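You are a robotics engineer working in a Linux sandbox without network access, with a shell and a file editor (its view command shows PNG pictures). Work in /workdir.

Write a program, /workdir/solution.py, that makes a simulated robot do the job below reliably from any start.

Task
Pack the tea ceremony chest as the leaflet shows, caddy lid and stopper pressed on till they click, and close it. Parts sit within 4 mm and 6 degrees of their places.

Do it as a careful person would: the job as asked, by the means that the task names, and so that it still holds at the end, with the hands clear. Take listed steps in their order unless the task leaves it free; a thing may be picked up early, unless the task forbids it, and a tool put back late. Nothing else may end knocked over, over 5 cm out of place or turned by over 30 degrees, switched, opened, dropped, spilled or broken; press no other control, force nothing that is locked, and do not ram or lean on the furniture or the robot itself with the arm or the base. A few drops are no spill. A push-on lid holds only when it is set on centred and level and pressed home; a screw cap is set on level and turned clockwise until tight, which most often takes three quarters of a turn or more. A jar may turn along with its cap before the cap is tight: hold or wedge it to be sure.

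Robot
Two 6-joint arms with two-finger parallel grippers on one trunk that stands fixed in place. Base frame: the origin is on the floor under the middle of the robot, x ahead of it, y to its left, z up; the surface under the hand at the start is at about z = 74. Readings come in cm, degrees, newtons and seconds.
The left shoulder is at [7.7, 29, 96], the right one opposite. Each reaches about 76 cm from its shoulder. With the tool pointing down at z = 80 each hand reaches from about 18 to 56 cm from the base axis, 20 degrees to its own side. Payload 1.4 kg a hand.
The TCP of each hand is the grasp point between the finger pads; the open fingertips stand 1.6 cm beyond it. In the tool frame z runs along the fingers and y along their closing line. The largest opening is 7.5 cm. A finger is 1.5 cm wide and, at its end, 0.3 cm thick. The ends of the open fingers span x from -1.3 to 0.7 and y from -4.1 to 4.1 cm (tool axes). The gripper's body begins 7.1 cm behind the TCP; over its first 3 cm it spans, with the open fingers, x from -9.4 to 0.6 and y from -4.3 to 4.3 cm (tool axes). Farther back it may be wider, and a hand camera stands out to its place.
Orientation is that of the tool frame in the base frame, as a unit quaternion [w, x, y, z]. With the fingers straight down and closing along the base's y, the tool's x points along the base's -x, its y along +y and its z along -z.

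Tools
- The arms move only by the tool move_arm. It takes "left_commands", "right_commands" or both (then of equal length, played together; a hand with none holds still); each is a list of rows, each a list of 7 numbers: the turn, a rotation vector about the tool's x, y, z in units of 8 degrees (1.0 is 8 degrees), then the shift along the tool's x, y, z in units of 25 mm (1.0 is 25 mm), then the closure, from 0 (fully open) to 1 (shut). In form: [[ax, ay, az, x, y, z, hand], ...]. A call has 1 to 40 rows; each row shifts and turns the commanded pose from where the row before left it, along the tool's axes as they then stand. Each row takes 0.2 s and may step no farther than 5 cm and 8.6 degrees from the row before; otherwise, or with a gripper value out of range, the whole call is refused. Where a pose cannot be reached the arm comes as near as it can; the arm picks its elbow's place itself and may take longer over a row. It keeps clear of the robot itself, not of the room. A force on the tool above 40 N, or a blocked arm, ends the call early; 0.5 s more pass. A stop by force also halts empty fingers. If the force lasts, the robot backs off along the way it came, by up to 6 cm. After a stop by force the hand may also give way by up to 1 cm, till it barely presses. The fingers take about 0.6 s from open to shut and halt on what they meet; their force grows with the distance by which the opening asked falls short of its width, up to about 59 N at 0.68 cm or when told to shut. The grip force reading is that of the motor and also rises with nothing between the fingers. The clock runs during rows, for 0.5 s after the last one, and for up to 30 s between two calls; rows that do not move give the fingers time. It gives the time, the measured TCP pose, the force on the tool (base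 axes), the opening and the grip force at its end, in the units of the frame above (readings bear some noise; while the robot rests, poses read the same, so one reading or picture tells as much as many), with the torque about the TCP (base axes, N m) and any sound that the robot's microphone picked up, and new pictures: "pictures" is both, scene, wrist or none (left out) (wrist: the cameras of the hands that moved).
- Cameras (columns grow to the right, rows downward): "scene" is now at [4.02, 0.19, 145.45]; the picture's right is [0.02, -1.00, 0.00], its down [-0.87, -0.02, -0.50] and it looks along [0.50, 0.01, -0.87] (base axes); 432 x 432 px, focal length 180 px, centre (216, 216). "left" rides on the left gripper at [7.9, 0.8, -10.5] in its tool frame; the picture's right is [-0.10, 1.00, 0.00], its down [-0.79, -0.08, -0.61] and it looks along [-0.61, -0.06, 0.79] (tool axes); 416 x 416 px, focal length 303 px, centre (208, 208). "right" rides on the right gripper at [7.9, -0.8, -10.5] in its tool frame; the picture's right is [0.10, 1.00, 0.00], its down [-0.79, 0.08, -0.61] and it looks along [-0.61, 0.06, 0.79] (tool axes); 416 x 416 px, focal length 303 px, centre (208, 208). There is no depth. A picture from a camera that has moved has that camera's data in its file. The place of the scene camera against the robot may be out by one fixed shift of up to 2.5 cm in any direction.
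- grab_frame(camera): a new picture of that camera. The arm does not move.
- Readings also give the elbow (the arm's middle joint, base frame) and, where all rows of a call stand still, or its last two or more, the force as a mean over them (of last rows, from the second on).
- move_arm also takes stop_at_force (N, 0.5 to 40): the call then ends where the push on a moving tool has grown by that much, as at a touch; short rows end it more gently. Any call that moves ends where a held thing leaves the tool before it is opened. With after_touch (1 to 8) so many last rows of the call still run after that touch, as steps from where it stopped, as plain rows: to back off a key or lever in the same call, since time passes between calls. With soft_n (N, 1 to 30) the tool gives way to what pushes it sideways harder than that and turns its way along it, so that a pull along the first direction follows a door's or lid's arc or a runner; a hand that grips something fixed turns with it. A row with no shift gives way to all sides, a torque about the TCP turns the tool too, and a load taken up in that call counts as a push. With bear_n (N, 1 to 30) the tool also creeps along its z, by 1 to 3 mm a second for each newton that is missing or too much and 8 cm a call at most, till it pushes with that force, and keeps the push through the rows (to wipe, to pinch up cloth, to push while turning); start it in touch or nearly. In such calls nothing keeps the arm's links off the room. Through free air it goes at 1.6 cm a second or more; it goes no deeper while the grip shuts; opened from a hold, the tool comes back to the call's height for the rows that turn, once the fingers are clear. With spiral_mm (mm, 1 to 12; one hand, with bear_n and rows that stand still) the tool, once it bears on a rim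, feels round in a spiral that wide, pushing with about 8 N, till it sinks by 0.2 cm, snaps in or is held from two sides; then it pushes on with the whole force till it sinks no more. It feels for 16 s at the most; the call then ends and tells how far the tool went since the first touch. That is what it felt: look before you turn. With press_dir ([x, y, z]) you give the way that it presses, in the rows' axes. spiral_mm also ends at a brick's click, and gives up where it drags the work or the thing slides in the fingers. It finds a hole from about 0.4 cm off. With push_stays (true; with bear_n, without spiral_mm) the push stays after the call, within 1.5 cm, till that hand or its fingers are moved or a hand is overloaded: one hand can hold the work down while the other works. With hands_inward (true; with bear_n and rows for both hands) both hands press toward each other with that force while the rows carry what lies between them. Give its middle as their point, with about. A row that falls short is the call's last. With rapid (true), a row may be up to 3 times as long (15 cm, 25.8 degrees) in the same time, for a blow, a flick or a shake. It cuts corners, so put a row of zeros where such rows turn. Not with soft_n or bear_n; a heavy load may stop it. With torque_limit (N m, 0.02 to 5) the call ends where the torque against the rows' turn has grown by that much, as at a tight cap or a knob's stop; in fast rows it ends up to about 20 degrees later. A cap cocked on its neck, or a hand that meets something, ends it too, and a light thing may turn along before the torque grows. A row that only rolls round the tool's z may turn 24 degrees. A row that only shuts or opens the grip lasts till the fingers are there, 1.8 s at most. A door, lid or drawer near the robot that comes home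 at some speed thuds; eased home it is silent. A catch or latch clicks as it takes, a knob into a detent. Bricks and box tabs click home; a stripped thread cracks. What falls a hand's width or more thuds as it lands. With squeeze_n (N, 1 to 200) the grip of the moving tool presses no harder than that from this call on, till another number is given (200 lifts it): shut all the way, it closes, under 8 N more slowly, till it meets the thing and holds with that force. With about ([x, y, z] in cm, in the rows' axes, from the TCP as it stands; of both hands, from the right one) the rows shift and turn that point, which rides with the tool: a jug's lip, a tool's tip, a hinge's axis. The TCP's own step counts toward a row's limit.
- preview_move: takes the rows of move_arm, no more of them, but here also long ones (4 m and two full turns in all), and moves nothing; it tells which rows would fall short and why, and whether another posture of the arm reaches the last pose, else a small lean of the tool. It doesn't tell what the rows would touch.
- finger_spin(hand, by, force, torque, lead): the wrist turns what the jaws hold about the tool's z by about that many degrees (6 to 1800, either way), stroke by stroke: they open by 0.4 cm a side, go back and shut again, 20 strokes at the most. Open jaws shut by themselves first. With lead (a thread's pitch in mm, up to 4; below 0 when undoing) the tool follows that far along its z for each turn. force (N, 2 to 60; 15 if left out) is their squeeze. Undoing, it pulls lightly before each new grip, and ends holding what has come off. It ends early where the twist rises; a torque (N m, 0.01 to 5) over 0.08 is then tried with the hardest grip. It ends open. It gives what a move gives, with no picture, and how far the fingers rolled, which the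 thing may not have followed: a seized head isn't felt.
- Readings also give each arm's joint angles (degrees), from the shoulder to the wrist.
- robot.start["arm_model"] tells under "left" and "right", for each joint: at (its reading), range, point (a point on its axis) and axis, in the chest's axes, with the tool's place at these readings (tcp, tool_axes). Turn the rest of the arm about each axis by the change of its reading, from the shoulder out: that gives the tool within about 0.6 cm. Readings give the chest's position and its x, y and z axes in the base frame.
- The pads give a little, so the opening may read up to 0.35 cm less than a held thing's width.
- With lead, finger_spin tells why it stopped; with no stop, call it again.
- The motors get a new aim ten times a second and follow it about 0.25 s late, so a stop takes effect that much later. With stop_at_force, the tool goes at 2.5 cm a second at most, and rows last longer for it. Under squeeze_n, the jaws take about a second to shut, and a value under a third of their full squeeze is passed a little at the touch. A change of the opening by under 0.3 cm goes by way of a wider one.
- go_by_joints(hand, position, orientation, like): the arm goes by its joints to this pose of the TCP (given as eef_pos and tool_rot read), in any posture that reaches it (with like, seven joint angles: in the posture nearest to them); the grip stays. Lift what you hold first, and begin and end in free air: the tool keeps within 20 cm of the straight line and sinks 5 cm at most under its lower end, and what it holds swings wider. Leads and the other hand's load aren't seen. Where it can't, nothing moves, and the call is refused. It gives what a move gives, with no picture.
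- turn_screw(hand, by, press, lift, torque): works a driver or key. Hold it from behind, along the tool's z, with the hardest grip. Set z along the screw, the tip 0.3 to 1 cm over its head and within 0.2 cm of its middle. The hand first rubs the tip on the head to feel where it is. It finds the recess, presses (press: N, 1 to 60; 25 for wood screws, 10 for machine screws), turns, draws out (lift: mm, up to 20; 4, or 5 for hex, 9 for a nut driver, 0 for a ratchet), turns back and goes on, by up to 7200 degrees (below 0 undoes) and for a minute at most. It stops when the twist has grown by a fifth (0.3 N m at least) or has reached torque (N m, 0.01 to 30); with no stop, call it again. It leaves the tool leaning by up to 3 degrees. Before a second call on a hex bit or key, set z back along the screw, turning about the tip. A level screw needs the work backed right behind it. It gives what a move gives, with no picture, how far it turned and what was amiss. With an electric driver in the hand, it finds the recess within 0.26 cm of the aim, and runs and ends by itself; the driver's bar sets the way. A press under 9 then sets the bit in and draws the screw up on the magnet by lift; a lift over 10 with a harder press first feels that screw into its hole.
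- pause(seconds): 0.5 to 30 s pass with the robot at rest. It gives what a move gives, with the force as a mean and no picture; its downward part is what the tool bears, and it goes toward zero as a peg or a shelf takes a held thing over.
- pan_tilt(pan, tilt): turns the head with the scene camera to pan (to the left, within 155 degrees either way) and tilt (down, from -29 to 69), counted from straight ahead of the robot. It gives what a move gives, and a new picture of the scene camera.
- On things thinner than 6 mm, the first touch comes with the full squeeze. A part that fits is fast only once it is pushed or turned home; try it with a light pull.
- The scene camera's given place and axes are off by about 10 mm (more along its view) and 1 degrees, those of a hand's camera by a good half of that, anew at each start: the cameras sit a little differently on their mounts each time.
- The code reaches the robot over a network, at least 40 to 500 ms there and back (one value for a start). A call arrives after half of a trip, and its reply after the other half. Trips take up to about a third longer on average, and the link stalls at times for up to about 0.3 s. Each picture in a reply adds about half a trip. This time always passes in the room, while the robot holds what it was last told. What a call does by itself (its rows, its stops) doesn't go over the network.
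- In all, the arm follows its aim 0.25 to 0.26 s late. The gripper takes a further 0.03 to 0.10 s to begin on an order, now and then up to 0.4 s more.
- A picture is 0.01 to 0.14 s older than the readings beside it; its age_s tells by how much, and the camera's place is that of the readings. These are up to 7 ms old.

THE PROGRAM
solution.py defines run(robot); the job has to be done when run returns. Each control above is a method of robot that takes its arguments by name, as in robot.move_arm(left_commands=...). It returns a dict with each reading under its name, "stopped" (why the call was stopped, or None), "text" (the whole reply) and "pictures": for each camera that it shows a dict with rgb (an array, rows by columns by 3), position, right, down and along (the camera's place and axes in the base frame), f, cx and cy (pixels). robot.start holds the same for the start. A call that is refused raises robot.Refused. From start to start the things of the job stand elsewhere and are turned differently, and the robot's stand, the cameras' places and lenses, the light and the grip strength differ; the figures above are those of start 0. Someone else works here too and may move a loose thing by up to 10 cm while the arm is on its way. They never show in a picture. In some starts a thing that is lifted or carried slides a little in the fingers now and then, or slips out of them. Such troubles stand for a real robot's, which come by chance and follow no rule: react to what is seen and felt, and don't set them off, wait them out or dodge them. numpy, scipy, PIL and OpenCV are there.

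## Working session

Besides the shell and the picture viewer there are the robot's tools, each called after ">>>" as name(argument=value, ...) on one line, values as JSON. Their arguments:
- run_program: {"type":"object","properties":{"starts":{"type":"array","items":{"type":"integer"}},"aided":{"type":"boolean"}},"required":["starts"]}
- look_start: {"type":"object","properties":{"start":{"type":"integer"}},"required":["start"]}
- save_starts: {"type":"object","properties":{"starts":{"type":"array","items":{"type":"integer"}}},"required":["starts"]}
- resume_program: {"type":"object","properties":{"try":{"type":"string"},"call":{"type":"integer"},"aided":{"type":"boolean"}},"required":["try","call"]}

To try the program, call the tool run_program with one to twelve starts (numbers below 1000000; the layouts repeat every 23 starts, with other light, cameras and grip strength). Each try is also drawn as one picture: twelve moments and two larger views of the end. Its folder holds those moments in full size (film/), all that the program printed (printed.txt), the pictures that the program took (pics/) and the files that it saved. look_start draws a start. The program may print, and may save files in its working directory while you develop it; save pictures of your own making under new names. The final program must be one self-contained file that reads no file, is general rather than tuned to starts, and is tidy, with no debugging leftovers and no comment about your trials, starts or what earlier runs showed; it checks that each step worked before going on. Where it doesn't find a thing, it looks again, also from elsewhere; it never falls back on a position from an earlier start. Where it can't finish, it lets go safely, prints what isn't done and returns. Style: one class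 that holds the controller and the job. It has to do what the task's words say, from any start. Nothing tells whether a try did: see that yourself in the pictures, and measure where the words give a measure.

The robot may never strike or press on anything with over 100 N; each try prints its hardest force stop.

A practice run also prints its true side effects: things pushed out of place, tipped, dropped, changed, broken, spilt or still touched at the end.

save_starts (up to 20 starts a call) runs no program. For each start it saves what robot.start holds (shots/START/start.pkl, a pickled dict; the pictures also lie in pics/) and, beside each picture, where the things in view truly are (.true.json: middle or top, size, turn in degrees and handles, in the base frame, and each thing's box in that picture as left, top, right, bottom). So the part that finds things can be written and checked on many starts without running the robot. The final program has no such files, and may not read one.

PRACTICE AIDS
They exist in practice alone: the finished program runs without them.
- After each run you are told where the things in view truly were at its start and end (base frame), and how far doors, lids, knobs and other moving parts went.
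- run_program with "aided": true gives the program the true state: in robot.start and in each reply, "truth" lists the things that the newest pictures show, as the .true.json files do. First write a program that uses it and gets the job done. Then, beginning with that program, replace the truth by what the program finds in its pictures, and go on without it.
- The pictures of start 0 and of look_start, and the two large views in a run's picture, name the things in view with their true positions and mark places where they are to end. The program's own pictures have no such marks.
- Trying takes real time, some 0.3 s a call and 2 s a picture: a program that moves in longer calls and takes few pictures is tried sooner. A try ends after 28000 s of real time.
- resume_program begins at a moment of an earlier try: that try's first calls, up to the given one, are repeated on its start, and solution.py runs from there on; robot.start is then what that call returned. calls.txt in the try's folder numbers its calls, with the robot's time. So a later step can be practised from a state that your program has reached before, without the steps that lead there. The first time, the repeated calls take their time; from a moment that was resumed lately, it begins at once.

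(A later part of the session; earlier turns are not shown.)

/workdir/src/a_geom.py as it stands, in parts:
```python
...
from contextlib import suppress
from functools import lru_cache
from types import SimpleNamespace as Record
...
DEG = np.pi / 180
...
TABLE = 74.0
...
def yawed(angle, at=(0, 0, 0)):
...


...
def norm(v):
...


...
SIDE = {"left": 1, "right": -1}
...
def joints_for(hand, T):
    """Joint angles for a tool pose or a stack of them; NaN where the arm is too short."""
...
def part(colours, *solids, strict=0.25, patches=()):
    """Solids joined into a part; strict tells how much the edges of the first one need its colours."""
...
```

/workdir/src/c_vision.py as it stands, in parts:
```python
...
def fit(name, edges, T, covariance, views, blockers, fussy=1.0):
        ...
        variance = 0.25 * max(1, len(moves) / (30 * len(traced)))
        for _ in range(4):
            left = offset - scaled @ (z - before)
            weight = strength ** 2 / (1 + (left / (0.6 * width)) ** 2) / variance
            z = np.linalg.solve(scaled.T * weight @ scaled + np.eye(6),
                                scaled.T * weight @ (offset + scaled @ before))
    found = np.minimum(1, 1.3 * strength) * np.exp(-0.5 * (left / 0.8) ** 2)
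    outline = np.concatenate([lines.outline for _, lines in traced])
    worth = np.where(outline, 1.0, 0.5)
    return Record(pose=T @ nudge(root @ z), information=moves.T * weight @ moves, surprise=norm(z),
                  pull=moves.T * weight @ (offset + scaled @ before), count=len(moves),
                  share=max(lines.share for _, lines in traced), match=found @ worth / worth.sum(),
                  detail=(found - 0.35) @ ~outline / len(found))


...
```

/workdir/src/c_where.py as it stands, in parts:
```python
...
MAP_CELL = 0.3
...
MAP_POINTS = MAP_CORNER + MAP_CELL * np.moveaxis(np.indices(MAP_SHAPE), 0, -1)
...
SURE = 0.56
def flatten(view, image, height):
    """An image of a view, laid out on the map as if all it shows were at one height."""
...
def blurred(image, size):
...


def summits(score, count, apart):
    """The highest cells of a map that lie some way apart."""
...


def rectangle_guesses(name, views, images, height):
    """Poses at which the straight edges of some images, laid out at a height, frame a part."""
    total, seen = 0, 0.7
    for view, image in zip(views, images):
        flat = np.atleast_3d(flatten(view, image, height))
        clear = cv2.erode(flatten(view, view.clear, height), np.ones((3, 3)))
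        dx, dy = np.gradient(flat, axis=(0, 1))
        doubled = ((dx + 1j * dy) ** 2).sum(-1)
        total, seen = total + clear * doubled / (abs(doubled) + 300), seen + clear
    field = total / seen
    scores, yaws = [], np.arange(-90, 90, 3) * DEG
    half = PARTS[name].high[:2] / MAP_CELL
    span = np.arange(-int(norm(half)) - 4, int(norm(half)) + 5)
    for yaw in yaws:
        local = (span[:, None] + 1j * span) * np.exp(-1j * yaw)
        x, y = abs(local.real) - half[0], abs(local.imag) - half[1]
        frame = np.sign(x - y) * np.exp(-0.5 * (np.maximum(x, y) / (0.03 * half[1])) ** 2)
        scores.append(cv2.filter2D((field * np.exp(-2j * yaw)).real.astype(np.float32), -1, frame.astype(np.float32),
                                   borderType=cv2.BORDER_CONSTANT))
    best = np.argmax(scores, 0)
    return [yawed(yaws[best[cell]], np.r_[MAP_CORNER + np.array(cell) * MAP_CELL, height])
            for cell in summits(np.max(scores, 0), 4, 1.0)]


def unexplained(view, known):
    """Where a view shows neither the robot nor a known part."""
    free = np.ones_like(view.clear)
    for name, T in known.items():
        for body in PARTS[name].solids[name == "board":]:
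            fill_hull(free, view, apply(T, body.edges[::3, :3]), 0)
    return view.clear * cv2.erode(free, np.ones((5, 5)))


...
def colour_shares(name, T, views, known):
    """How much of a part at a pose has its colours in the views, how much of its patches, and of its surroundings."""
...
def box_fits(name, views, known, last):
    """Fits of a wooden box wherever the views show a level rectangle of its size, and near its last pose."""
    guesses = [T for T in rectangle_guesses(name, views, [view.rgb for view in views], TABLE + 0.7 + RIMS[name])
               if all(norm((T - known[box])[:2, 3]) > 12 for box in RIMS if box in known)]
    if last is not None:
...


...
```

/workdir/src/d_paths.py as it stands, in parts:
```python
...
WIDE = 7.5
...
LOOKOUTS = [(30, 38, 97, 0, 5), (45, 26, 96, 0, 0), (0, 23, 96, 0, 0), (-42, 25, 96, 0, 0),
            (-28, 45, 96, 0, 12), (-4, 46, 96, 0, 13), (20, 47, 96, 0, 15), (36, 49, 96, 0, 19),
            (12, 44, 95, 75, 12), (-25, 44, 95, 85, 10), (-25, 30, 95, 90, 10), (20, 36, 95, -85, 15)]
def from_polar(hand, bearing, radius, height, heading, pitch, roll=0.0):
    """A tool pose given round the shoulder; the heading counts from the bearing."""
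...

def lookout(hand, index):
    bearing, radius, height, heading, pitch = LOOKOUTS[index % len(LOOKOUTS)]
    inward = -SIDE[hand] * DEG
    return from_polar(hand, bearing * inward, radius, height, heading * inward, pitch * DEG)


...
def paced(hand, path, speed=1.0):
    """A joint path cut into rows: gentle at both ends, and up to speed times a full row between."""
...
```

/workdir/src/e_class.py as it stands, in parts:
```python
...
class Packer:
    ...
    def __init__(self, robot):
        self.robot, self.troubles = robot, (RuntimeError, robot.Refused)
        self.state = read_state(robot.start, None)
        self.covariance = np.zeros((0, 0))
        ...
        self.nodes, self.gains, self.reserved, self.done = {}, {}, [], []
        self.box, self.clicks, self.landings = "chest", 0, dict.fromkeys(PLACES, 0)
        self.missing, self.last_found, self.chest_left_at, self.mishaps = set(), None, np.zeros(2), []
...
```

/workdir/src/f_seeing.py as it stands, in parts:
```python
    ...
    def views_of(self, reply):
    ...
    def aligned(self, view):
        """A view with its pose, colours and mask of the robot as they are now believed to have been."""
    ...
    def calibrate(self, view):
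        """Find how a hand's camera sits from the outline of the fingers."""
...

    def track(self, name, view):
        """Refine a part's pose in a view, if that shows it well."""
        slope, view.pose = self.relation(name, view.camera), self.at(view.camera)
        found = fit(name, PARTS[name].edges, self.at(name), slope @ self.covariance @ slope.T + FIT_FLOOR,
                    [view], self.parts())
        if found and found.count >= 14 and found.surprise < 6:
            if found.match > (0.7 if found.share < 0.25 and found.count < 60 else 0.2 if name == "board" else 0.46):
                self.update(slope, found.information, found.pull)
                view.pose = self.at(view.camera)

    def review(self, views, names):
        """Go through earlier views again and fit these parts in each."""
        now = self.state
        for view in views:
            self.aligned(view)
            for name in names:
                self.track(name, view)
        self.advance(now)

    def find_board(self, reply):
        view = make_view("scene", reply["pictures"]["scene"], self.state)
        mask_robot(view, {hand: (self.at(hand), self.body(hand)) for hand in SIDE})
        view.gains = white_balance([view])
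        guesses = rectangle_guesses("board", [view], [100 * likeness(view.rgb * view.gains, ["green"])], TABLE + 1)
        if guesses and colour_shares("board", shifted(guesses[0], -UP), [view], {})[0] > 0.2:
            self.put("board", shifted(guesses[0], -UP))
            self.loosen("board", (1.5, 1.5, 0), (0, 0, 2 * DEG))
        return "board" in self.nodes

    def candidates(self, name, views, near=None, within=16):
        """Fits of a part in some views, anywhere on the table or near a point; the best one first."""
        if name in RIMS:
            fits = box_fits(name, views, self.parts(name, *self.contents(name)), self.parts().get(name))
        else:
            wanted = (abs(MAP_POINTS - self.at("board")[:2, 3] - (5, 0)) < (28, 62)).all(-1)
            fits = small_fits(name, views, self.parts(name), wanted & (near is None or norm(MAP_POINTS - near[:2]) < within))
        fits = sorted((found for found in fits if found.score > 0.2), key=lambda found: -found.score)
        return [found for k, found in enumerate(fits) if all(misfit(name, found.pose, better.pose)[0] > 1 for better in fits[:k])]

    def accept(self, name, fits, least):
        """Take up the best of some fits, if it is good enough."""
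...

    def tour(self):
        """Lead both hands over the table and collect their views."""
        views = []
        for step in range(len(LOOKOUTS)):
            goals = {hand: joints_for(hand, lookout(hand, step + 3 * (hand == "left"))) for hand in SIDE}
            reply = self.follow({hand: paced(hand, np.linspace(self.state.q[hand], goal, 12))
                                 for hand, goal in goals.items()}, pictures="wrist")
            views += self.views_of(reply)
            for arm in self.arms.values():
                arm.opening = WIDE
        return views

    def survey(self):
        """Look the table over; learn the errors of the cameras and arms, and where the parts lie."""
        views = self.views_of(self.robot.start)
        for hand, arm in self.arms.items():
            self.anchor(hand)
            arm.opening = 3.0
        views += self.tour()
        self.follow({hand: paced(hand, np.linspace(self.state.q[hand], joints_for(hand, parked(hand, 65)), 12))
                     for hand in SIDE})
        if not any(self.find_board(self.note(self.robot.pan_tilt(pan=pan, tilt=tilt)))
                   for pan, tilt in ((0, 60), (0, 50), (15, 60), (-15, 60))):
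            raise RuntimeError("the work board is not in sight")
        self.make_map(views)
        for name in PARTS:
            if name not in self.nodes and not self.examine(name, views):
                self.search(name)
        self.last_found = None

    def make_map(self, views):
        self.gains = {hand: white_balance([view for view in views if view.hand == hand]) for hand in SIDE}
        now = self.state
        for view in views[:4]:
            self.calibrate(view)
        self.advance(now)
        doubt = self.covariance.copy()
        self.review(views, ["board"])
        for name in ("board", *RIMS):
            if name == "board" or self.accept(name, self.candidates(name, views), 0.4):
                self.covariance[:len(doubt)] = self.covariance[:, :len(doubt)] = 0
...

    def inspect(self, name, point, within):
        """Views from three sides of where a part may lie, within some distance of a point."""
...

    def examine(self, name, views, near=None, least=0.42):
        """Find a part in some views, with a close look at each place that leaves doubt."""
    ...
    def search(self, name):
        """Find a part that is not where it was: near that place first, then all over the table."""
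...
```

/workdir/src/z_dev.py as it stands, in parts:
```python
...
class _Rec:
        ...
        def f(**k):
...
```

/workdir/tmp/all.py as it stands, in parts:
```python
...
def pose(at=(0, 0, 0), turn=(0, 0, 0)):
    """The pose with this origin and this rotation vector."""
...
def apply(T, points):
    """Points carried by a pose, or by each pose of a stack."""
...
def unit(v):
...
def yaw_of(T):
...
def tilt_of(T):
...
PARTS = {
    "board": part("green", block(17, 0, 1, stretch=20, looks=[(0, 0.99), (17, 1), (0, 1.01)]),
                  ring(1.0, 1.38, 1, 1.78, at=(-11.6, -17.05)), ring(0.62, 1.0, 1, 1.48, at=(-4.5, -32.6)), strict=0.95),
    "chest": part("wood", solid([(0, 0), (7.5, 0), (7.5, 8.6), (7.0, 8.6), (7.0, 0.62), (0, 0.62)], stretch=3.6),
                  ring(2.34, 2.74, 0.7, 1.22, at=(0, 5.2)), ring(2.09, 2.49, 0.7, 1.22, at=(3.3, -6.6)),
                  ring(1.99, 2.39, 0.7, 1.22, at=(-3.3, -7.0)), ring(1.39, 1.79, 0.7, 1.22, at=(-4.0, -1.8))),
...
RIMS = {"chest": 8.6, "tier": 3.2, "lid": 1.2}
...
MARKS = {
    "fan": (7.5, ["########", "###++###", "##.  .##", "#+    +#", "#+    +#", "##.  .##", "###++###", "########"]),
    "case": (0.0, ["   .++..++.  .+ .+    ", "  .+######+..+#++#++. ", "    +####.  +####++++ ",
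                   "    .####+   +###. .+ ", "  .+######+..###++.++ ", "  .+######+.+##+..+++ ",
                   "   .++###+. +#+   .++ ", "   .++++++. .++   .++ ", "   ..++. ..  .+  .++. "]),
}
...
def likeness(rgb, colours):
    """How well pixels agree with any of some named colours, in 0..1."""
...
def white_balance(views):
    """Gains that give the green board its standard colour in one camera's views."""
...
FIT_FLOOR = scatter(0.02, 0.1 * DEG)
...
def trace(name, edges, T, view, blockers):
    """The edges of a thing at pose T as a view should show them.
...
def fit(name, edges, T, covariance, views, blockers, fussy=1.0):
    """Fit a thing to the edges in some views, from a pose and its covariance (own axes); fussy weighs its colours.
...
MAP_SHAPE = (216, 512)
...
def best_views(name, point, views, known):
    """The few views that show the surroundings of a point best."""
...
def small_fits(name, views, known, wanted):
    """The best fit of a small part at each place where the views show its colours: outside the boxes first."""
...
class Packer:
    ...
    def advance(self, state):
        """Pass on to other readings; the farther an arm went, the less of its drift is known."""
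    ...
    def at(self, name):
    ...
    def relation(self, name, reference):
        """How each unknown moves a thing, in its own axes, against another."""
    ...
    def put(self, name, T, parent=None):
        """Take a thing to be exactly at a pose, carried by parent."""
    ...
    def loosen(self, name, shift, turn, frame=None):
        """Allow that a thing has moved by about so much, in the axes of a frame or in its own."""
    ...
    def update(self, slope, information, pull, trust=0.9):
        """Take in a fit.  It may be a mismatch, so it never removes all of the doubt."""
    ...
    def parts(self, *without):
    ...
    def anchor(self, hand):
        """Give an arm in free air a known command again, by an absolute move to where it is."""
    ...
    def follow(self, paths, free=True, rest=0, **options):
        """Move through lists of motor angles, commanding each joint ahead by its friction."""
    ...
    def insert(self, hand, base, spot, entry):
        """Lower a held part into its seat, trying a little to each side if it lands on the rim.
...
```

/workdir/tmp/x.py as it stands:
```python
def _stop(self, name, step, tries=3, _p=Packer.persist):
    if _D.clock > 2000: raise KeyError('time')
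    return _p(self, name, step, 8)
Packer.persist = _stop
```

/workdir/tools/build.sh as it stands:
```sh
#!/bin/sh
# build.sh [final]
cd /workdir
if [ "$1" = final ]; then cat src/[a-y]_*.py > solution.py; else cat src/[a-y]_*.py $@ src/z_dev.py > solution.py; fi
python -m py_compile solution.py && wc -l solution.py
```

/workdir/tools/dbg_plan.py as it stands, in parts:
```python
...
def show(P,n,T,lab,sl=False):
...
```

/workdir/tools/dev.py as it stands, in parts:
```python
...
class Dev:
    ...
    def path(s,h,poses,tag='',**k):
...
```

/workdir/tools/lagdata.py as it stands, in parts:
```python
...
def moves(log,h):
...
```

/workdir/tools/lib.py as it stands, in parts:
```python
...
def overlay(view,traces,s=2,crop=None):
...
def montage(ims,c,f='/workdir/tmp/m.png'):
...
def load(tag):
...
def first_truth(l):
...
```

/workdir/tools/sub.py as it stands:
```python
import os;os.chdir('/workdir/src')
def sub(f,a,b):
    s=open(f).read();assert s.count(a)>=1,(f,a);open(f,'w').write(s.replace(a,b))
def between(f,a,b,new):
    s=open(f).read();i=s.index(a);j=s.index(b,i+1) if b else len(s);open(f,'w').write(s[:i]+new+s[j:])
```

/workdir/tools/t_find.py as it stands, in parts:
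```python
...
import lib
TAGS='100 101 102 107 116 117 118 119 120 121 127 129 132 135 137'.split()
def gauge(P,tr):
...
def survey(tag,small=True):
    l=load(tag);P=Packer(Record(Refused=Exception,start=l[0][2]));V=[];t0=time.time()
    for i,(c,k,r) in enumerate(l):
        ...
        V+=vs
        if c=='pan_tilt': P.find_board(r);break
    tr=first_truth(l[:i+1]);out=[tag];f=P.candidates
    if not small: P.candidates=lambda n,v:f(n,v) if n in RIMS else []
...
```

```bash
cd /workdir/src; PYTHONPATH=../tools python - <<'E'
from sub import *
between('c_where.py','def rectangle_guesses','def unexplained','''def beyond_sides(name, yaw):
    """How far map cells round a part's middle lie beyond its long sides, and beyond its short ones."""
    half = PARTS[name].high[:2]
    cells = int(1.15 * norm(half) / MAP_CELL)
    span = np.arange(-cells, cells + 1) * MAP_CELL
    local = (span[:, None] + 1j * span) * np.exp(-1j * yaw)
    return abs(local.real) - half[0], abs(local.imag) - half[1]


def best_matches(pairs, height):
    """Level poses at which a map agrees best with a pattern; pairs holds the two for each yaw."""
    scores = [cv2.filter2D(np.float32(image), -1, np.float32(pattern), borderType=cv2.BORDER_CONSTANT)
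              for image, pattern in pairs.values()]
    yaws = np.array(list(pairs))[np.argmax(scores, 0)]
    return [yawed(yaws[cell], (*MAP_POINTS[cell], height)) for cell in summits(np.max(scores, 0), 4, 1.0)]


def board_guesses(views):
    """Poses at which the board's outline takes in most of the green that some views show."""
    green = sum(flatten(view, view.clear * likeness(view.rgb * view.gains, ["green"]), TABLE + 1) for view in views)
    share = green / (0.5 + sum(flatten(view, view.clear, TABLE + 1) for view in views))
    outside = {yaw: np.maximum(*beyond_sides("board", yaw)) for yaw in np.arange(-32, 33, 8) * DEG}
    return best_matches({yaw: (blurred(share, 1.5), 2 * (far < 0) - (far < 7)) for yaw, far in outside.items()}, TABLE)


def rectangle_guesses(name, views, height):
    """Poses at which the straight edges of some views, laid out at a height, frame a part."""
    total, seen, pairs = 0, 0.7, {}
    for view in views:
        clear = cv2.erode(flatten(view, view.clear, height), np.ones((3, 3)))
        dx, dy = np.gradient(flatten(view, view.rgb, height), axis=(0, 1))
        doubled = ((dx + 1j * dy) ** 2).sum(-1)
        total, seen = total + clear * doubled / (abs(doubled) + 300), seen + clear
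    for yaw in np.arange(-90, 90, 3) * DEG:
        x, y = beyond_sides(name, yaw)
        pairs[yaw] = (total / seen * np.exp(-2j * yaw)).real, np.sign(x - y) * np.exp(-4.5 * np.maximum(x, y) ** 2)
    return best_matches(pairs, height)


''')
sub('c_where.py','rectangle_guesses(name, views, [view.rgb for view in views], TABLE','rectangle_guesses(name, views, TABLE')
sub('a_geom.py','from functools','from copy import deepcopy\nfrom functools')
between('f_seeing.py','    def track','    def candidates','''    def track(self, name, view):
        """Refine a part's pose in a view, if that shows it well.  Gives how much of it matched."""
        slope, view.pose = self.relation(name, view.camera), self.at(view.camera)
        found = fit(name, PARTS[name].edges, self.at(name), slope @ self.covariance @ slope.T + FIT_FLOOR,
                    [view], self.parts())
        if not found or found.count < 14 or found.surprise > 6:
            return 0.0
        if found.match > (0.7 if found.share < 0.25 and found.count < 60 else 0.2 if name == "board" else 0.46):
            self.update(slope, found.information, found.pull)
            view.pose = self.at(view.camera)
        return found.match * found.count

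    def review(self, views, names):
        """Go through earlier views again and fit these parts in each.  Gives how much of them matched."""
        now, matched = self.state, 0.0
        for view in views:
            self.aligned(view)
            matched += sum(self.track(name, view) for name in names)
        self.advance(now)
        return matched

    def find_board(self, views):
        """Fit the board to some views in several orders, and keep the outcome that matches best."""
        self.gains = {hand: white_balance([view for view in views if view.hand == hand]) for hand in SIDE}
        self.review(views, [])
        guesses = board_guesses(views)
        if not guesses or colour_shares("board", guesses[0], views, {})[0] < 0.2:
            return False
        now = self.state
        for view in views[:4]:
            self.calibrate(view)
        self.advance(now)
        self.put("board", guesses[0])
        self.loosen("board", (1.5, 1.5, 0), (0, 0, 2.5 * DEG))
        start, outcomes = (self.arms, self.nodes, self.covariance), []
        for first in range(0, len(views), 7):
            self.arms, self.nodes, self.covariance = deepcopy(start)
            outcomes.append((self.review(views[first:] + views[:first], ["board"]), self.arms, self.nodes))
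        _, self.arms, self.nodes = max(outcomes, key=lambda outcome: outcome[0])
        self.covariance = 0.1 * start[2]
        return True

''')
between('f_seeing.py','    def tour','    def inspect','''    def tour(self):
        """Lead both hands over the table, by another way than last time, and collect their views."""
        views = []
        for step in range(len(LOOKOUTS)):
            goals = {hand: joints_for(hand, lookout(hand, step + 3 * (hand == "left"), 5 * (self.tours % 3)))
                     for hand in SIDE}
            reply = self.follow({hand: paced(hand, np.linspace(self.state.q[hand], goal, 12))
                                 for hand, goal in goals.items()}, pictures="wrist")
            views += self.views_of(reply)
            for arm in self.arms.values():
                arm.opening = WIDE
        self.tours += 1
        return views

    def survey(self):
        """Look the table over; learn the errors of the cameras and arms, and where the parts lie."""
        views = self.views_of(self.robot.start)
        for hand, arm in self.arms.items():
            self.anchor(hand)
            arm.opening = 3.0
        views += self.tour()
        while not self.find_board(views):
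            if self.tours > 2:
                raise RuntimeError("the work board is not in sight")
            views += self.tour()
        self.make_map(views)
        for name in PARTS:
            if name not in self.nodes and not self.examine(name, views):
                self.search(name)
        self.last_found = None

    def make_map(self, views):
        """Find the parts in some views.  Each large one serves to fit the cameras and arms afresh."""
        doubt = self.covariance.copy()
        for name in ("board", *RIMS):
            if name == "board" or self.accept(name, self.candidates(name, views), 0.4):
                self.covariance[:len(doubt)] = self.covariance[:, :len(doubt)] = 0
                self.covariance[:len(doubt), :len(doubt)] = doubt
                self.review(views, list(self.parts())[::-1])
        for name in PARTS:
            if name not in self.nodes:
                self.accept(name, self.candidates(name, views), SURE)

''')
sub('d_paths.py','def lookout(hand, index):','def lookout(hand, index, outward=0):')
sub('d_paths.py','from_polar(hand, bearing * inward, radius','from_polar(hand, (bearing - outward) * inward, radius')
sub('e_class.py','self.box, self.clicks, self.landings = "chest", 0, dict','self.box, self.clicks, self.tours, self.landings = "chest", 0, 0, dict')
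sub('e_class.py','(RuntimeError, robot.Refused)','(RuntimeError, ValueError, robot.Refused)')
sub('../tools/t_find.py',"TAGS='100 101 102 107 116 117 118 119 120 121 127 129 132 135 137'.split()","TAGS=[f[12:-4] for f in sorted(glob.glob('/workdir/sv/*.pkl'))]")
sub('../tools/t_find.py',"l=load(tag);","l=pickle.load(open(f'/workdir/sv/{tag}.pkl','rb'));")
sub('../tools/t_find.py',"        if c=='pan_tilt': P.find_board(r);break\n    tr=first_truth(l[:i+1]);out=[tag];","    R=[];rv=P.review;P.review=lambda *a:(R.append(rv(*a)),R[-1])[1];P.find_board(V)\n    tr=first_truth(l[:i+1]);out=[tag,str(np.array(R[1:]).astype(int)//10)];")
E
cd ../tools; time python t_find.py 10 0 2 4 6 8 9 11 12 13 19 135 2>&1 | cut -c1-250
```

```text
10 [176 176 175 100] che70 tie68 lid77 bow73 pad82 jar74 cad60 cap68 fan87 (78/3) hol62 cas76 (89/55) tub62 sto68 lin68 50s 
    MISS whisk ['0.52', '0.26', '0.13', '0.13']
0 [170 175 138 164] che67 tie64 lid82 bow73 pad91 jar77 cad85 cap70 fan85 (87/23) hol65 cas83 (91/58) tub62 whi72 sto61 lin73 41s
2 [175 175 175 177] che71 tie59 lid83 bow73 pad79 jar78 cad66 cap68 hol76 cas79 (92/56) tub56 whi72 sto81 lin76 54s 
    MISS fan ['0.54', '0.54', '0.49', '0.08']
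4 [140 155 125 165] che66 tie66 lid86 pad80 jar82 cad63 cap64 fan85 (86/15) hol79 cas81 (92/57) whi76 sto73 lin64 56s 
    MISS bowl ['0.51', '0.12', '0.10', '0.06'] 
    MISS tube ['0.50', '0.22', '0.19', '0.16']
6 [192 192 191 191] che66 tie61 lid76 bow58 pad82 jar85 cad75 cap76 (0/8) hol62 cas76 (86/63) tub62 whi76 sto78 lin79 51s 
    BAD fan [ 0.38 -2.29  0.04] dt90 dy180 m0.65 s0.73
8 [203 204 200 199] che64 tie57 lid79 bow76 pad88 jar79 cad78 cap70 fan86 (82/5) hol60 cas74 (90/54) tub73 whi76 sto73 lin74 44s
9 [163 158 150 147] che62 tie72 lid80 bow61 pad77 jar66 cad58 cap67 fan71 (89/23) hol58 cas62 (90/57) whi64 sto61 lin66 47s 
    MISS tube ['0.54', '0.39', '0.32', '0.21']
11 [177 177 177 176] che72 tie69 lid83 bow73 pad91 jar82 cad57 cap66 fan72 (86/22) hol74 cas81 (92/56) whi67 sto67 lin76 48s 
    MISS tube ['0.48', '0.28', '0.26', '0.21']
12 [163 161 159 159] che61 tie65 lid72 bow59 pad83 jar73 cad73 cap79 fan93 (90/13) hol59 cas68 (91/60) tub64 sto71 lin76 63s 
    MISS whisk ['0.43', '0.21', '0.19', '0.14']
13 [133 182 141 119] che74 tie68 lid88 bow77 pad87 jar81 cad68 cap76 fan80 (83/12) hol79 cas78 (93/56) tub67 whi80 sto79 lin76 42s
19 [179 176 176 176] che42 tie61 lid82 pad87 jar86 cad71 cap79 fan81 (89/5) hol62 cas67 (86/59) tub65 whi72 sto77 lin78 51s 
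    MISS bowl ['0.55', '0.24', '0.11', '0.06']
135 [175 181 181 184] che69 tie66 lid65 bow73 pad85 jar69 cad82 cap78 fan80 (88/15) hol63 cas82 (89/62) tub63 whi73 sto75 48s 
    MISS linen ['0.51', '0.47', '0.47', '0.46']
real	5m4.059s
user	9m44.179s
sys	0m4.749s
```

```bash
cd /workdir; cat > tmp/q.py <<'E'
import sys;sys.path.insert(0,'/workdir/tools')
from t_find import *
def job(tag):
    P,V,o=survey(tag,False);print(o)
    if tag=='6':
        fs=small_fits('fan',V,P.parts(),np.ones(MAP_SHAPE,bool))
        for f in fs: print(f.score,f.match,f.pose[:3,3],tilt_of(f.pose)/DEG)
        T=fs[0].pose;vs=best_views('fan',T[:3,3],V,P.parts())
        return [overlay(v,[trace('fan',PARTS['fan'].edges,T,v,P.parts())],1) for v in vs]
    ms=[]
    for v in V:
        f=fit('chest',PARTS['chest'].edges,P.at('chest'),FIT_FLOOR,[v],P.parts());ms.append('%s%.0f/%d'%(v.hand[0],100*f.match,f.count) if f else '-')
    print(*ms)
    vs=best_views('chest',P.at('chest')[:3,3],V,{})
    return [overlay(v,[trace(n,PARTS[n].edges,T,v,P.parts()) for n,T in P.parts().items()],1) for v in vs]
from multiprocessing import Pool
montage(sum(Pool(2).map(job,['6','19']),[]),4)
E
rm -f tmp/m.png; python tmp/q.py
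```

```text
19 [179 176 176 176] che42 tie61 lid82 15s 
    MISS bowl [] 
    MISS pad [] 
    MISS jar [] 
    MISS caddy [] 
    MISS cap [] 
    MISS fan [] 
    MISS holder [] 
    MISS case [] 
    MISS tube [] 
    MISS whisk [] 
    MISS stopper [] 
    MISS linen []
l70/312 - - r89/304 - r74/184 l90/38 r97/18 l74/724 - l79/847 - l83/474 - l52/129 r87/612 l68/207 r87/834 l89/87 r85/396 l82/473 r74/136 l51/93 r75/264 l98/17 -
6 [192 192 191 191] che66 tie61 lid76 16s 
    MISS bowl [] 
    MISS pad [] 
    MISS jar [] 
    MISS caddy [] 
    MISS cap [] 
    MISS fan [] 
    MISS holder [] 
    MISS case [] 
    MISS tube [] 
    MISS whisk [] 
    MISS stopper [] 
    MISS linen []
0.7337182173223005 0.6473199305853823 [41.59 16.11 75.84] 89.98861926422856
```

View /workdir/tmp/m.png

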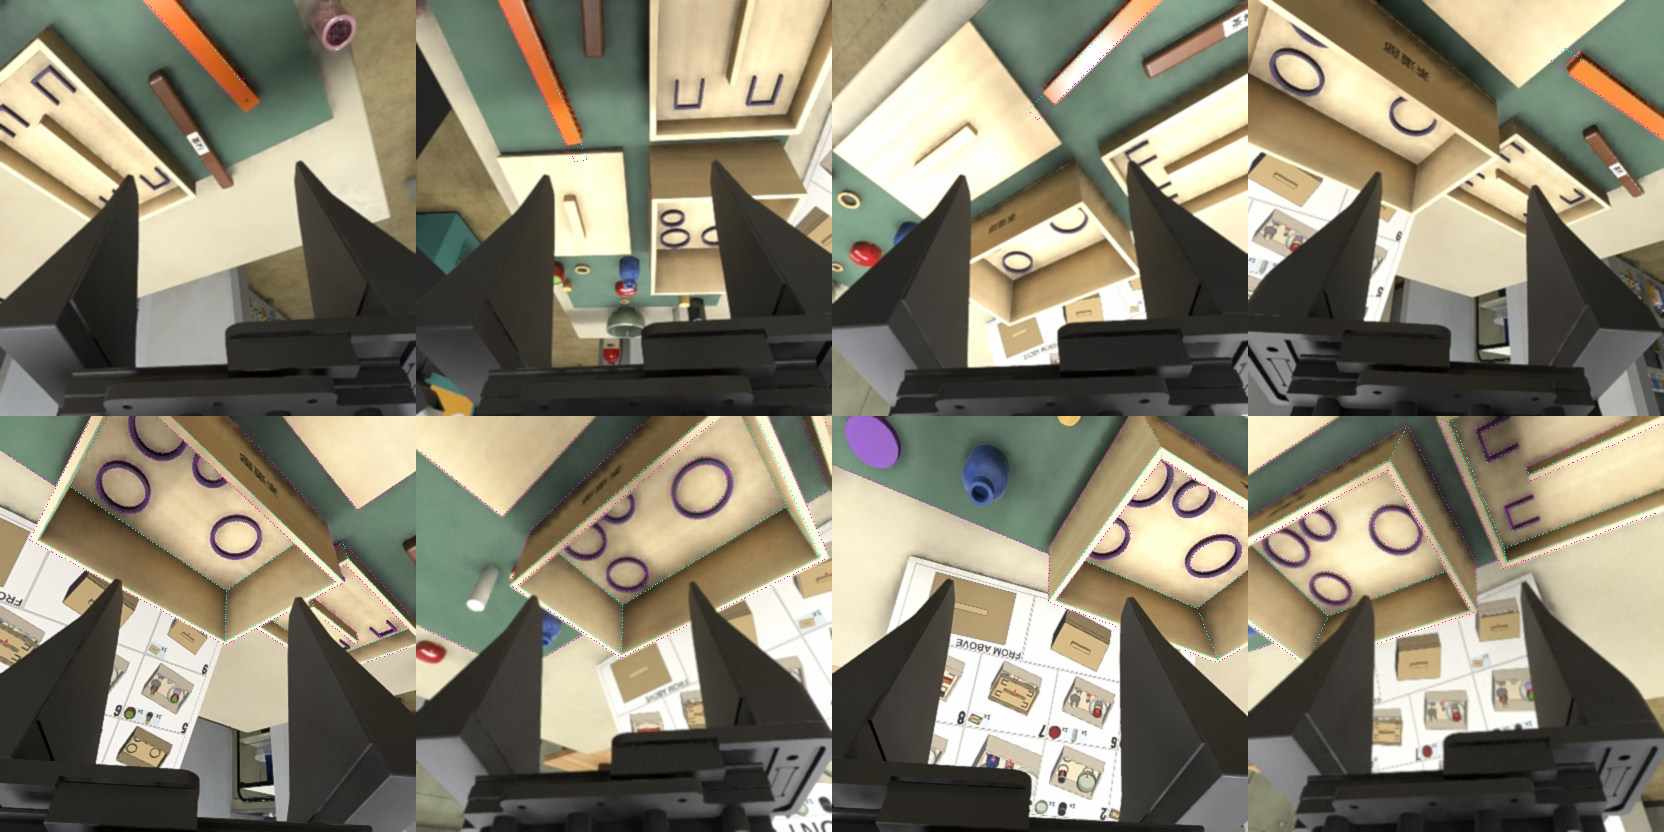

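```bash
cd /workdir/src; PYTHONPATH=../tools python - <<'E'
from sub import *
sub('c_vision.py','worth = np.where(outline, 1.0, 0.5)\n','worth = np.where(outline, 1.0, 0.5) * (1 + 4 * (name in MARKS) * unit(moves[:, :3])[:, 1] ** 2)\n')
E
cd ..; cat tools/t_track.py; cat tools/top.py | head -20; cat > tmp/q.py <<'E'
import sys;sys.path.insert(0,'/workdir/tools')
from t_find import *
def job(tag):
    P,V,o=survey(tag,False);o=o.split('\n')[0];tr=first_truth(pickle.load(open(f'/workdir/sv/{tag}.pkl','rb')));G=gauge(P,tr)
    for n in MARKS:
        fs=sorted(small_fits(n,V,P.parts(),np.ones(MAP_SHAPE,bool)),key=lambda f:-f.score);T=G@fs[0].pose;t=tr[n]
        o+=' %s %.2f %s dt%.0f dy%.0f'%(n,fs[0].score,(apply(T,PARTS[n].middle)-t['centre']).round(1),tilt_of(T)/DEG-t['tilt'],(yaw_of(T)/DEG-t['yaw']+90)%360-180)
    return o
from multiprocessing import Pool
for o in Pool(2).imap(job,TAGS): print(o)
E
python tmp/q.py
```

```text
from snapview import *
import re,collections
# re-fit each confirm of some runs at its believed pose; also at a decoy pose 3 cm aside
def one(tag):
    log=load(tag);S=pickle.load(open('/workdir/runs/%s/snaps.pkl'%tag,'rb'));out=[]
    for l in open('/workdir/runs/%s/notes.txt'%tag):
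        m=re.match(r'(\d+) \d+s +see (\w+) (True|False)',l)
        if not m or m[2] in RIMS or (NAMES and m[2] not in NAMES): continue
        i,n=int(m[1]),m[2];P=Packer.__new__(Packer);vars(P).update(pickle.loads(S[i]));V=views_at(P,log,i)
        f=[fit(n,PARTS[n].edges,P.at(n),scatter(.1,1.5*DEG),[v],P.parts(n)) for v in V];f=[x for x in f if x]
        if f: out.append((n,P.nodes[n].parent if P.nodes[n].parent in PARTS else 'hand',sum(x.match*x.count for x in f)/(6+sum(x.count for x in f)),'%s:%d'%(tag,i)))
    return out
NAMES=os.environ.get('names','').split()
if __name__=='__main__':
    from multiprocessing import Pool
    R=collections.defaultdict(list)
    for o in Pool(2).map(one,sys.argv[1:]):
        for n,p,m,w in o: R[n,p].append((m,w))
    for n in PARTS:
        if any(k[0]==n for k in R): print('%-7s'%n,*['%s n%d %.0f/%.0f/%.0f %s |'%(p,len(R[n,p]),*100*np.percentile([x[0] for x in R[n,p]],[0,20,50]),min(R[n,p])[1][1:].replace('_start','s')) for p in ('board','hand','chest') if R.get((n,p))])
from lib import *
def snap(tag,i):
    S=pickle.load(open('/workdir/runs/%s/snaps.pkl'%tag,'rb'));i=max(k for k in S if k<=i);P=Packer.__new__(Packer);vars(P).update(pickle.loads(S[i]));return P
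def top(parts,s=5):
    im=np.full((66*s,130*s,3),255,np.uint8);px=lambda p:(np.c_[65-p[:,1],82-p[:,0]]*s).astype(np.int32)
    for n,T in parts.items():
        for b in PARTS[n].solids: cv2.polylines(im,[cv2.convexHull(px(apply(T,b.edges[:,:3])))],1,(0,0,0))
        cv2.putText(im,n,px(T[None,:3,3])[0].tolist(),0,.35,(0,0,200))
    return im
if __name__=='__main__': montage([top(snap(a.split(':')[0],int(a.split(':')[1])).parts()) for a in sys.argv[1:]],2)
0 [170 175 138 164] che67 tie64 lid82 16s  fan 0.82 [ 0.   0.  -0.1] dt1 dy0 case 0.82 [-0.  -0.   0.1] dt0 dy-0
10 [176 176 175 100] che70 tie68 lid77 17s  fan 0.83 [ 0.   0.1 -0. ] dt0 dy0 case 0.77 [0.  0.1 0.1] dt0 dy-0
100 [200 205 204 203] che70 tie63 lid82 14s  fan 0.91 [ 0.  0. -0.] dt1 dy0 case 0.80 [-0.   0.   0.1] dt1 dy-0
101 [167 149 158 137] che57 tie74 lid84 17s  fan 0.79 [-0.   0.1 -0. ] dt0 dy0 case 0.73 [0.  0.1 0.1] dt2 dy0
102 [180 188 185 181] che73 tie68 lid74 14s  fan 0.96 [-0.   0.1 -0. ] dt0 dy0 case 0.79 [0.  0.1 0.1] dt0 dy-0
107 [204 205 205 202] che63 tie74 lid86 15s  fan 0.87 [ 0.  -0.  -0.1] dt1 dy0 case 0.78 [ 0. -0.  0.] dt-1 dy1
11 [177 177 177 176] che72 tie69 lid83 18s  fan 0.70 [-0.  0.  0.] dt0 dy-0 case 0.83 [-0.   0.   0.1] dt1 dy-0
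116 [165 163 162 163] che65 tie62 lid81 16s  fan 0.76 [-0.  -0.   0.1] dt0 dy-0 case 0.84 [-0.   0.   0.2] dt0 dy-0
117 [180 182 181 179] che67 tie67 lid88 14s  fan 0.63 [-0.   0.  -0.1] dt-7 dy0 case 0.79 [-0.   0.   0.1] dt1 dy0
118 [177 176 174 172] che64 tie58 lid84 14s  fan 0.87 [ 0.   0.1 -0. ] dt1 dy0 case 0.84 [-0.   0.   0.1] dt0 dy0
119 [156 156 152 154] che62 tie66 lid85 16s  fan 0.80 [ 0.1  0.  -0. ] dt4 dy-0 case 0.80 [0.  0.1 0.1] dt1 dy-0
12 [163 161 159 159] che61 tie65 lid72 15s  fan 0.93 [-0.  -0.   0.1] dt1 dy-1 case 0.71 [-0.   0.   0.2] dt0 dy-1
120 [163 170 171 162] che76 tie65 lid79 14s  fan 0.74 [-0. -0. -0.] dt0 dy0 case 0.83 [-0.1 -0.   0.1] dt0 dy0
121 [184 184 184 183] che60 tie66 lid74 16s  fan 0.84 [-0.   0.   0.1] dt1 dy-0 case 0.75 [-0.   0.   0.2] dt1 dy0
127 [183 183 184 183] che64 tie68 lid78 14s  fan 0.97 [-0. -0.  0.] dt0 dy-1 case 0.80 [-0.   0.1  0.2] dt1 dy-1
129 [168 166 168 168] che66 tie69 lid82 14s  fan 0.77 [-0.1  0.  -0. ] dt-0 dy-0 case 0.83 [-0.   0.   0.1] dt0 dy0
13 [133 182 141 119] che74 tie68 lid88 15s  fan 0.80 [ 0.  0. -0.] dt0 dy-0 case 0.75 [ 0.1  0.  -0. ] dt-0 dy-0
132 [165 163 166 165] che71 tie65 lid78 14s  fan 0.80 [-0. -0.  0.] dt1 dy0 case 0.70 [-0.  -0.   0.2] dt1 dy-0
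135 [175 181 181 184] che69 tie66 lid65 13s  fan 0.79 [-0.1  0.  -0. ] dt2 dy-0 case 0.83 [-0.1  0.   0.1] dt0 dy1
137 [201 204 189 201] che75 tie77 lid78 14s  fan 0.92 [-0. -0.  0.] dt0 dy-0 case 0.82 [-0.   0.   0.2] dt0 dy-0
19 [179 176 176 176] che42 tie61 lid82 13s  fan 0.78 [-0.  0. -0.] dt1 dy0 case 0.70 [-0.   0.   0.1] dt1 dy-0
2 [175 175 175 177] che71 tie59 lid83 14s  fan 0.53 [-0.3 -1.   0. ] dt-1 dy0 case 0.77 [-0.   0.   0.1] dt0 dy0
4 [140 155 125 165] che66 tie66 lid86 16s  fan 0.82 [ 0.1  0.  -0.1] dt3 dy-0 case 0.78 [ 0.1  0.  -0. ] dt1 dy-0
6 [192 192 191 191] che66 tie61 lid76 17s  fan 0.71 [-0.   0.1  0. ] dt0 dy-0 case 0.77 [-0.   0.   0.2] dt0 dy0
8 [203 204 200 199] che64 tie57 lid79 16s  fan 0.85 [ 0. -0.  0.] dt1 dy0 case 0.75 [-0.   0.   0.2] dt0 dy-0
9 [163 158 150 147] che62 tie72 lid80 15s  fan 0.72 [-0.   0.1  0.1] dt2 dy0 case 0.64 [-0.   0.1  0.1] dt1 dy0
```

```bash
cd /workdir/tools; names="fan case" python t_track.py 024_start2 024_start6 024_start8 024_start12 021_start11 021_start19 020_start0 020_start13 020_start4; cat t_plan.py
```

```text
fan     board n18 72/82/87 21s19:640 | hand n39 69/81/85 24s12:757 | chest n3 76/77/77 20s13:495 |
case    board n19 67/74/76 21s19:678 | hand n46 61/78/82 24s12:779 |
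from lib import *
import lib,layouts,io,contextlib
class Fake:
    class Refused(Exception): pass
    def __init__(s): s.start=pickle.load(open('/workdir/shots/0/start.pkl','rb'))
def world(s):
    tr={SH[n]:t for n,t in layouts.truth(s).items() if n in SH};W={};b=tr['board']
    if 'holder' not in tr: tr['holder']=dict(centre=[64,25,76],tilt=0,yaw=0,foot_top_z=[74])
    if 'tube' not in tr: tr['tube']=dict(centre=[57.1,-27.5,77],tilt=0,yaw=0,foot_top_z=[75])
    for n in PARTS:
        t=tr[n];T=tpose(n,t)
        if t['tilt']:
            if not PARTS[n].round: c=[about_middle(n,A(t['centre']),yawed((t['yaw']+90)*DEG)@pose(turn=t['tilt']*DEG*A([np.sin(a),np.cos(a),0]))) for a in np.arange(0,360,3)*DEG]
            elif t['tilt']>60: c=[about_middle(n,A(t['centre']),yawed((t['yaw']%180-90)*DEG)@pose(turn=(0,t['tilt']*DEG,0)))]
            else: c=[about_middle(n,A(t['centre']),yawed(a)@pose(turn=(0,t['tilt']*DEG,0))) for a in np.arange(0,360,10)*DEG]
            T=max(c,key=lambda T:clearance(apply(T,PARTS[n].points),{'board':W['board']}).min())
        W[n]=T
    return W
class Sim(Packer):
    rows=0;worst=(9,'')
    def survey(s):
        for h in SIDE: s.anchor(h);s.put(h+' base',pose((s.rng.normal()*.9,0,0))@s.at(h+' base'));s.arms[h].errors[0]=s.rng.normal(size=6)*STRAIN_DOUBT[0]
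        for n,T in s.W.items(): s.put(n,T,None if n=='board' else 'board')
    def anchor(s,h): s.arms[h].lost=False
    def look(s,*h): s.rows+=3*len(h);return []
    def confirm(s,*a): return True
    def press_on(s,n): s.clicks+=1;return True
    def insert(s,h,b,spot,e): s.line(h,s.tool_for(s.held(h),b,spot))
    def search(s,n): s.missing.discard(n);n in MARKS or s.out.append('SEARCH')
    def rake(s,n):
        s.out.append('RAKE');s.quiet=1;Packer.rake(s,n);s.quiet=0;T=s.at(n);s.put(n,shifted(T,-5*unit((T[:3,3]-shoulder('right'))*[1,1,0])),'board');return False
    quiet=0
    def follow(s,paths,free=True,rest=0,**o):
        for h,p in paths.items():
            s.rows+=len(p)+5;n=s.held(h)
            T=A([s.at(h+' base')@forward(h,q+(strains(h,q,np.zeros(6))*s.arms[h].errors[:4]).sum(0))[0] for q in p]);g=gaps(T,hand_balls(s.state.opening[h]),s.parts(n)).min()
            if g<-.12 and not s.quiet: s.out.append('HIT%.1f'%g)
            if n and not s.quiet:
                g=clearance(apply(T@s.nodes[n].local,PARTS[n].points),s.parts(n,*s.contents(n))).min()
                if g<-.2: s.out.append('PHIT%.1f'%g)
            a=s.arm_gap(h,p[::2])
            if a<2: s.out.append('ARM%.1f'%a)
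            s.state.q[h]=p[-1];s.state.strains[h]=strains(h,p[-1],np.zeros(6))
            if not n: s.state.opening[h]=s.arms[h].opening
    def send(s,c,**o): s.rows+=6;return {}
    def set_opening(s,h,o): s.rows+=10;s.arms[h].opening=o;s.state.opening[h]=o or s.w
    def pick(s,n,plan):
        s.w=plan.width;G=plan.tool;T=s.at(n)@G
        s.out.append('%s%s:%.1f/%.0f'%(plan.hand[0].upper(),n[:4],apply(G,PAD)[2],np.arctan2(-G[2,0],-G[2,2])/DEG)+('' if plan.last else '>'));return Packer.pick(s,n,plan)
    def watch(s,*a,**k):
        r=Packer.watch(s,*a,**k)
        if not r: s.out.append('NOWATCH')
        return r
def one(a):
    a=int(a);P=Sim(Fake());P.W=world(a%23);P.rng=np.random.default_rng(a);P.out=[];t=time.time();lib.print=lambda *x:P.out.append('\n   !'+' '.join(map(str,x)))
    try: P.work()
    except Exception as e:
        import traceback;P.out.append('\n   FAIL '+(str(e) if isinstance(e,RuntimeError) else traceback.format_exc()[-700:]))
    o=[x for k,x in enumerate(P.out) if x not in P.out[max(0,k-3):k]]
    if 'brief' in os.environ: o=[x for k,x in enumerate(o) if ':' not in x or '>' in x or '!' in x or 'FAIL' in x or (k+1<len(o) and ':' not in o[k+1])]
    return '%d chest%s sim%.0fs cpu%.0fs '%(a,P.at('chest')[:2,3].round(),P.rows*.2,time.time()-t)+' '.join(o)
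if __name__=='__main__':
    from multiprocessing import Pool
    for o in Pool(2).imap(one,sys.argv[1:] or range(23)): print(o,flush=True)
```

```bash
cd /workdir/tools; brief=1 timeout 570 python t_plan.py 2>&1 | cut -c1-420
```

```text
0 chest[39. -1.] sim603s cpu44s 
1 chest[39. -1.] sim639s cpu46s Rpad:1.0/45>
2 chest[39. -1.] sim641s cpu49s Lfan:0.8/60> HIT-0.2 HIT-0.3
3 chest[39. -0.] sim621s cpu43s 
4 chest[40.  2.] sim602s cpu42s 
5 chest[36.  7.] sim604s cpu37s 
6 chest[39. -3.] sim648s cpu42s Rstop:1.7/15 RAKE SEARCH Rpad:1.0/40>
7 chest[39. -1.] sim627s cpu44s Rpad:1.0/45>
8 chest[39. -2.] sim641s cpu52s Rtube:3.7/130>
9 chest[39. -2.] sim638s cpu42s Rstop:1.7/-45>
10 chest[40.  9.] sim647s cpu36s Rpad:1.0/45>
11 chest[39. -1.] sim610s cpu37s 
12 chest[ 40. -12.] sim665s cpu47s Rtube:1.1/140> Rwhis:5.8/70>
13 chest[39. -1.] sim597s cpu40s 
14 chest[39. -6.] sim636s cpu40s Rtube:1.1/135>
15 chest[40.  4.] sim725s cpu57s Rjar:4.8/60> Rwhis:1.1/135> Rwhis:5.8/70> HIT-0.1
16 chest[39. -2.] sim661s cpu38s Lfan:1.5/15>
17 chest[40.  4.] sim662s cpu44s Lhold:1.1/65> Lhold:2.4/55>
18 chest[39. -2.] sim635s cpu40s Lcase:1.5/5>
19 chest[39. -1.] sim591s cpu34s 
20 chest[39. -2.] sim710s cpu49s Rjar:2.0/135> Rjar:4.8/65> Rline:3.0/-120>
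21 chest[39. -2.] sim636s cpu34s Lfan:1.5/15>
22 chest[40.  5.] sim619s cpu30s 
```

```bash
cd /workdir; tools/build.sh tmp/x.py; python -c "import ast;ast.parse(open('solution.py').read())"; cat tools/ev.sh tools/n.sh tools/ends.py
```

```text
2283 solution.py
#!/bin/sh
# ev.sh run [first last]: main events
awk -v a=${2:-0} -v b=${3:-99999} '$1+0>=a && $1+0<=b' /workdir/runs/$1/notes.txt | grep -e " pick " -e ERR -e searched -e "SITS.*False" -e ODD -e rake -e REFUSED -e NOWATCH | sed -E 's/ [0-9]+s +/ /; s/\[ +/[/g; s/ +\]/]/g; s/ +/ /g; s/([0-9]{2}\.[0-9])[0-9]/\1/g; s/,//g; s/ out of the fingers//' | sed -E "s,ODD .*stopped in (row [0-9]+).*held thing.*,left \1," | cut -c1-150
#!/bin/sh
# n.sh run [first last]: short notes
awk -v a=${2:-0} -v b=${3:-99999} '$1+0>=a && $1+0<=b' /workdir/runs/$1/notes.txt | grep -v -e " cand " -e clear_away -e "see chest" | sed -E 's/ [0-9]+s +/ /; s/\[ +/[/g; s/ +\]/]/g; s/ +/ /g; s/([ [-])0\.([0-9])/\1.\2/g'
from lib import *
# true offsets of the packed parts from their places in the chest's frame, when last seen; and the sounds
def place(n): return np.zeros(3) if n=='chest' else place(PLACES[n][0])+PLACES[n][1]
for tag in sys.argv[1:]:
    log=load(tag);T={};E={}
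    for n,k,r in log:
        now={SH[t['name']]:t for t in r.get('truth') or [] if t['name'] in SH}
        if 'chest' not in now: continue
        c=now['chest'];R=yawed(-(c['yaw']+90)*DEG)[:3,:3]
        for n,t in now.items():
            if n in PLACES: E[n]=(R@np.r_[np.subtract(t['centre'],c['centre'])[:2],t['foot_top_z'][0]-c['foot_top_z'][0]]-place(n),t['tilt'],t['yaw']-c['yaw'])
    print(tag,*['%s(%s)%s'%(n[:4],','.join('%.0f'%(10*x+1e-9) for x in E[n][0]).replace('-0','0'),(' t%d'%E[n][1] if E[n][1]%180 else '')+(' y%d'%E[n][2] if E[n][2] and not PARTS[n].round else '')) for n in PLACES if n in E],[r['heard'] for n,k,r in log if r.get('heard')])
```

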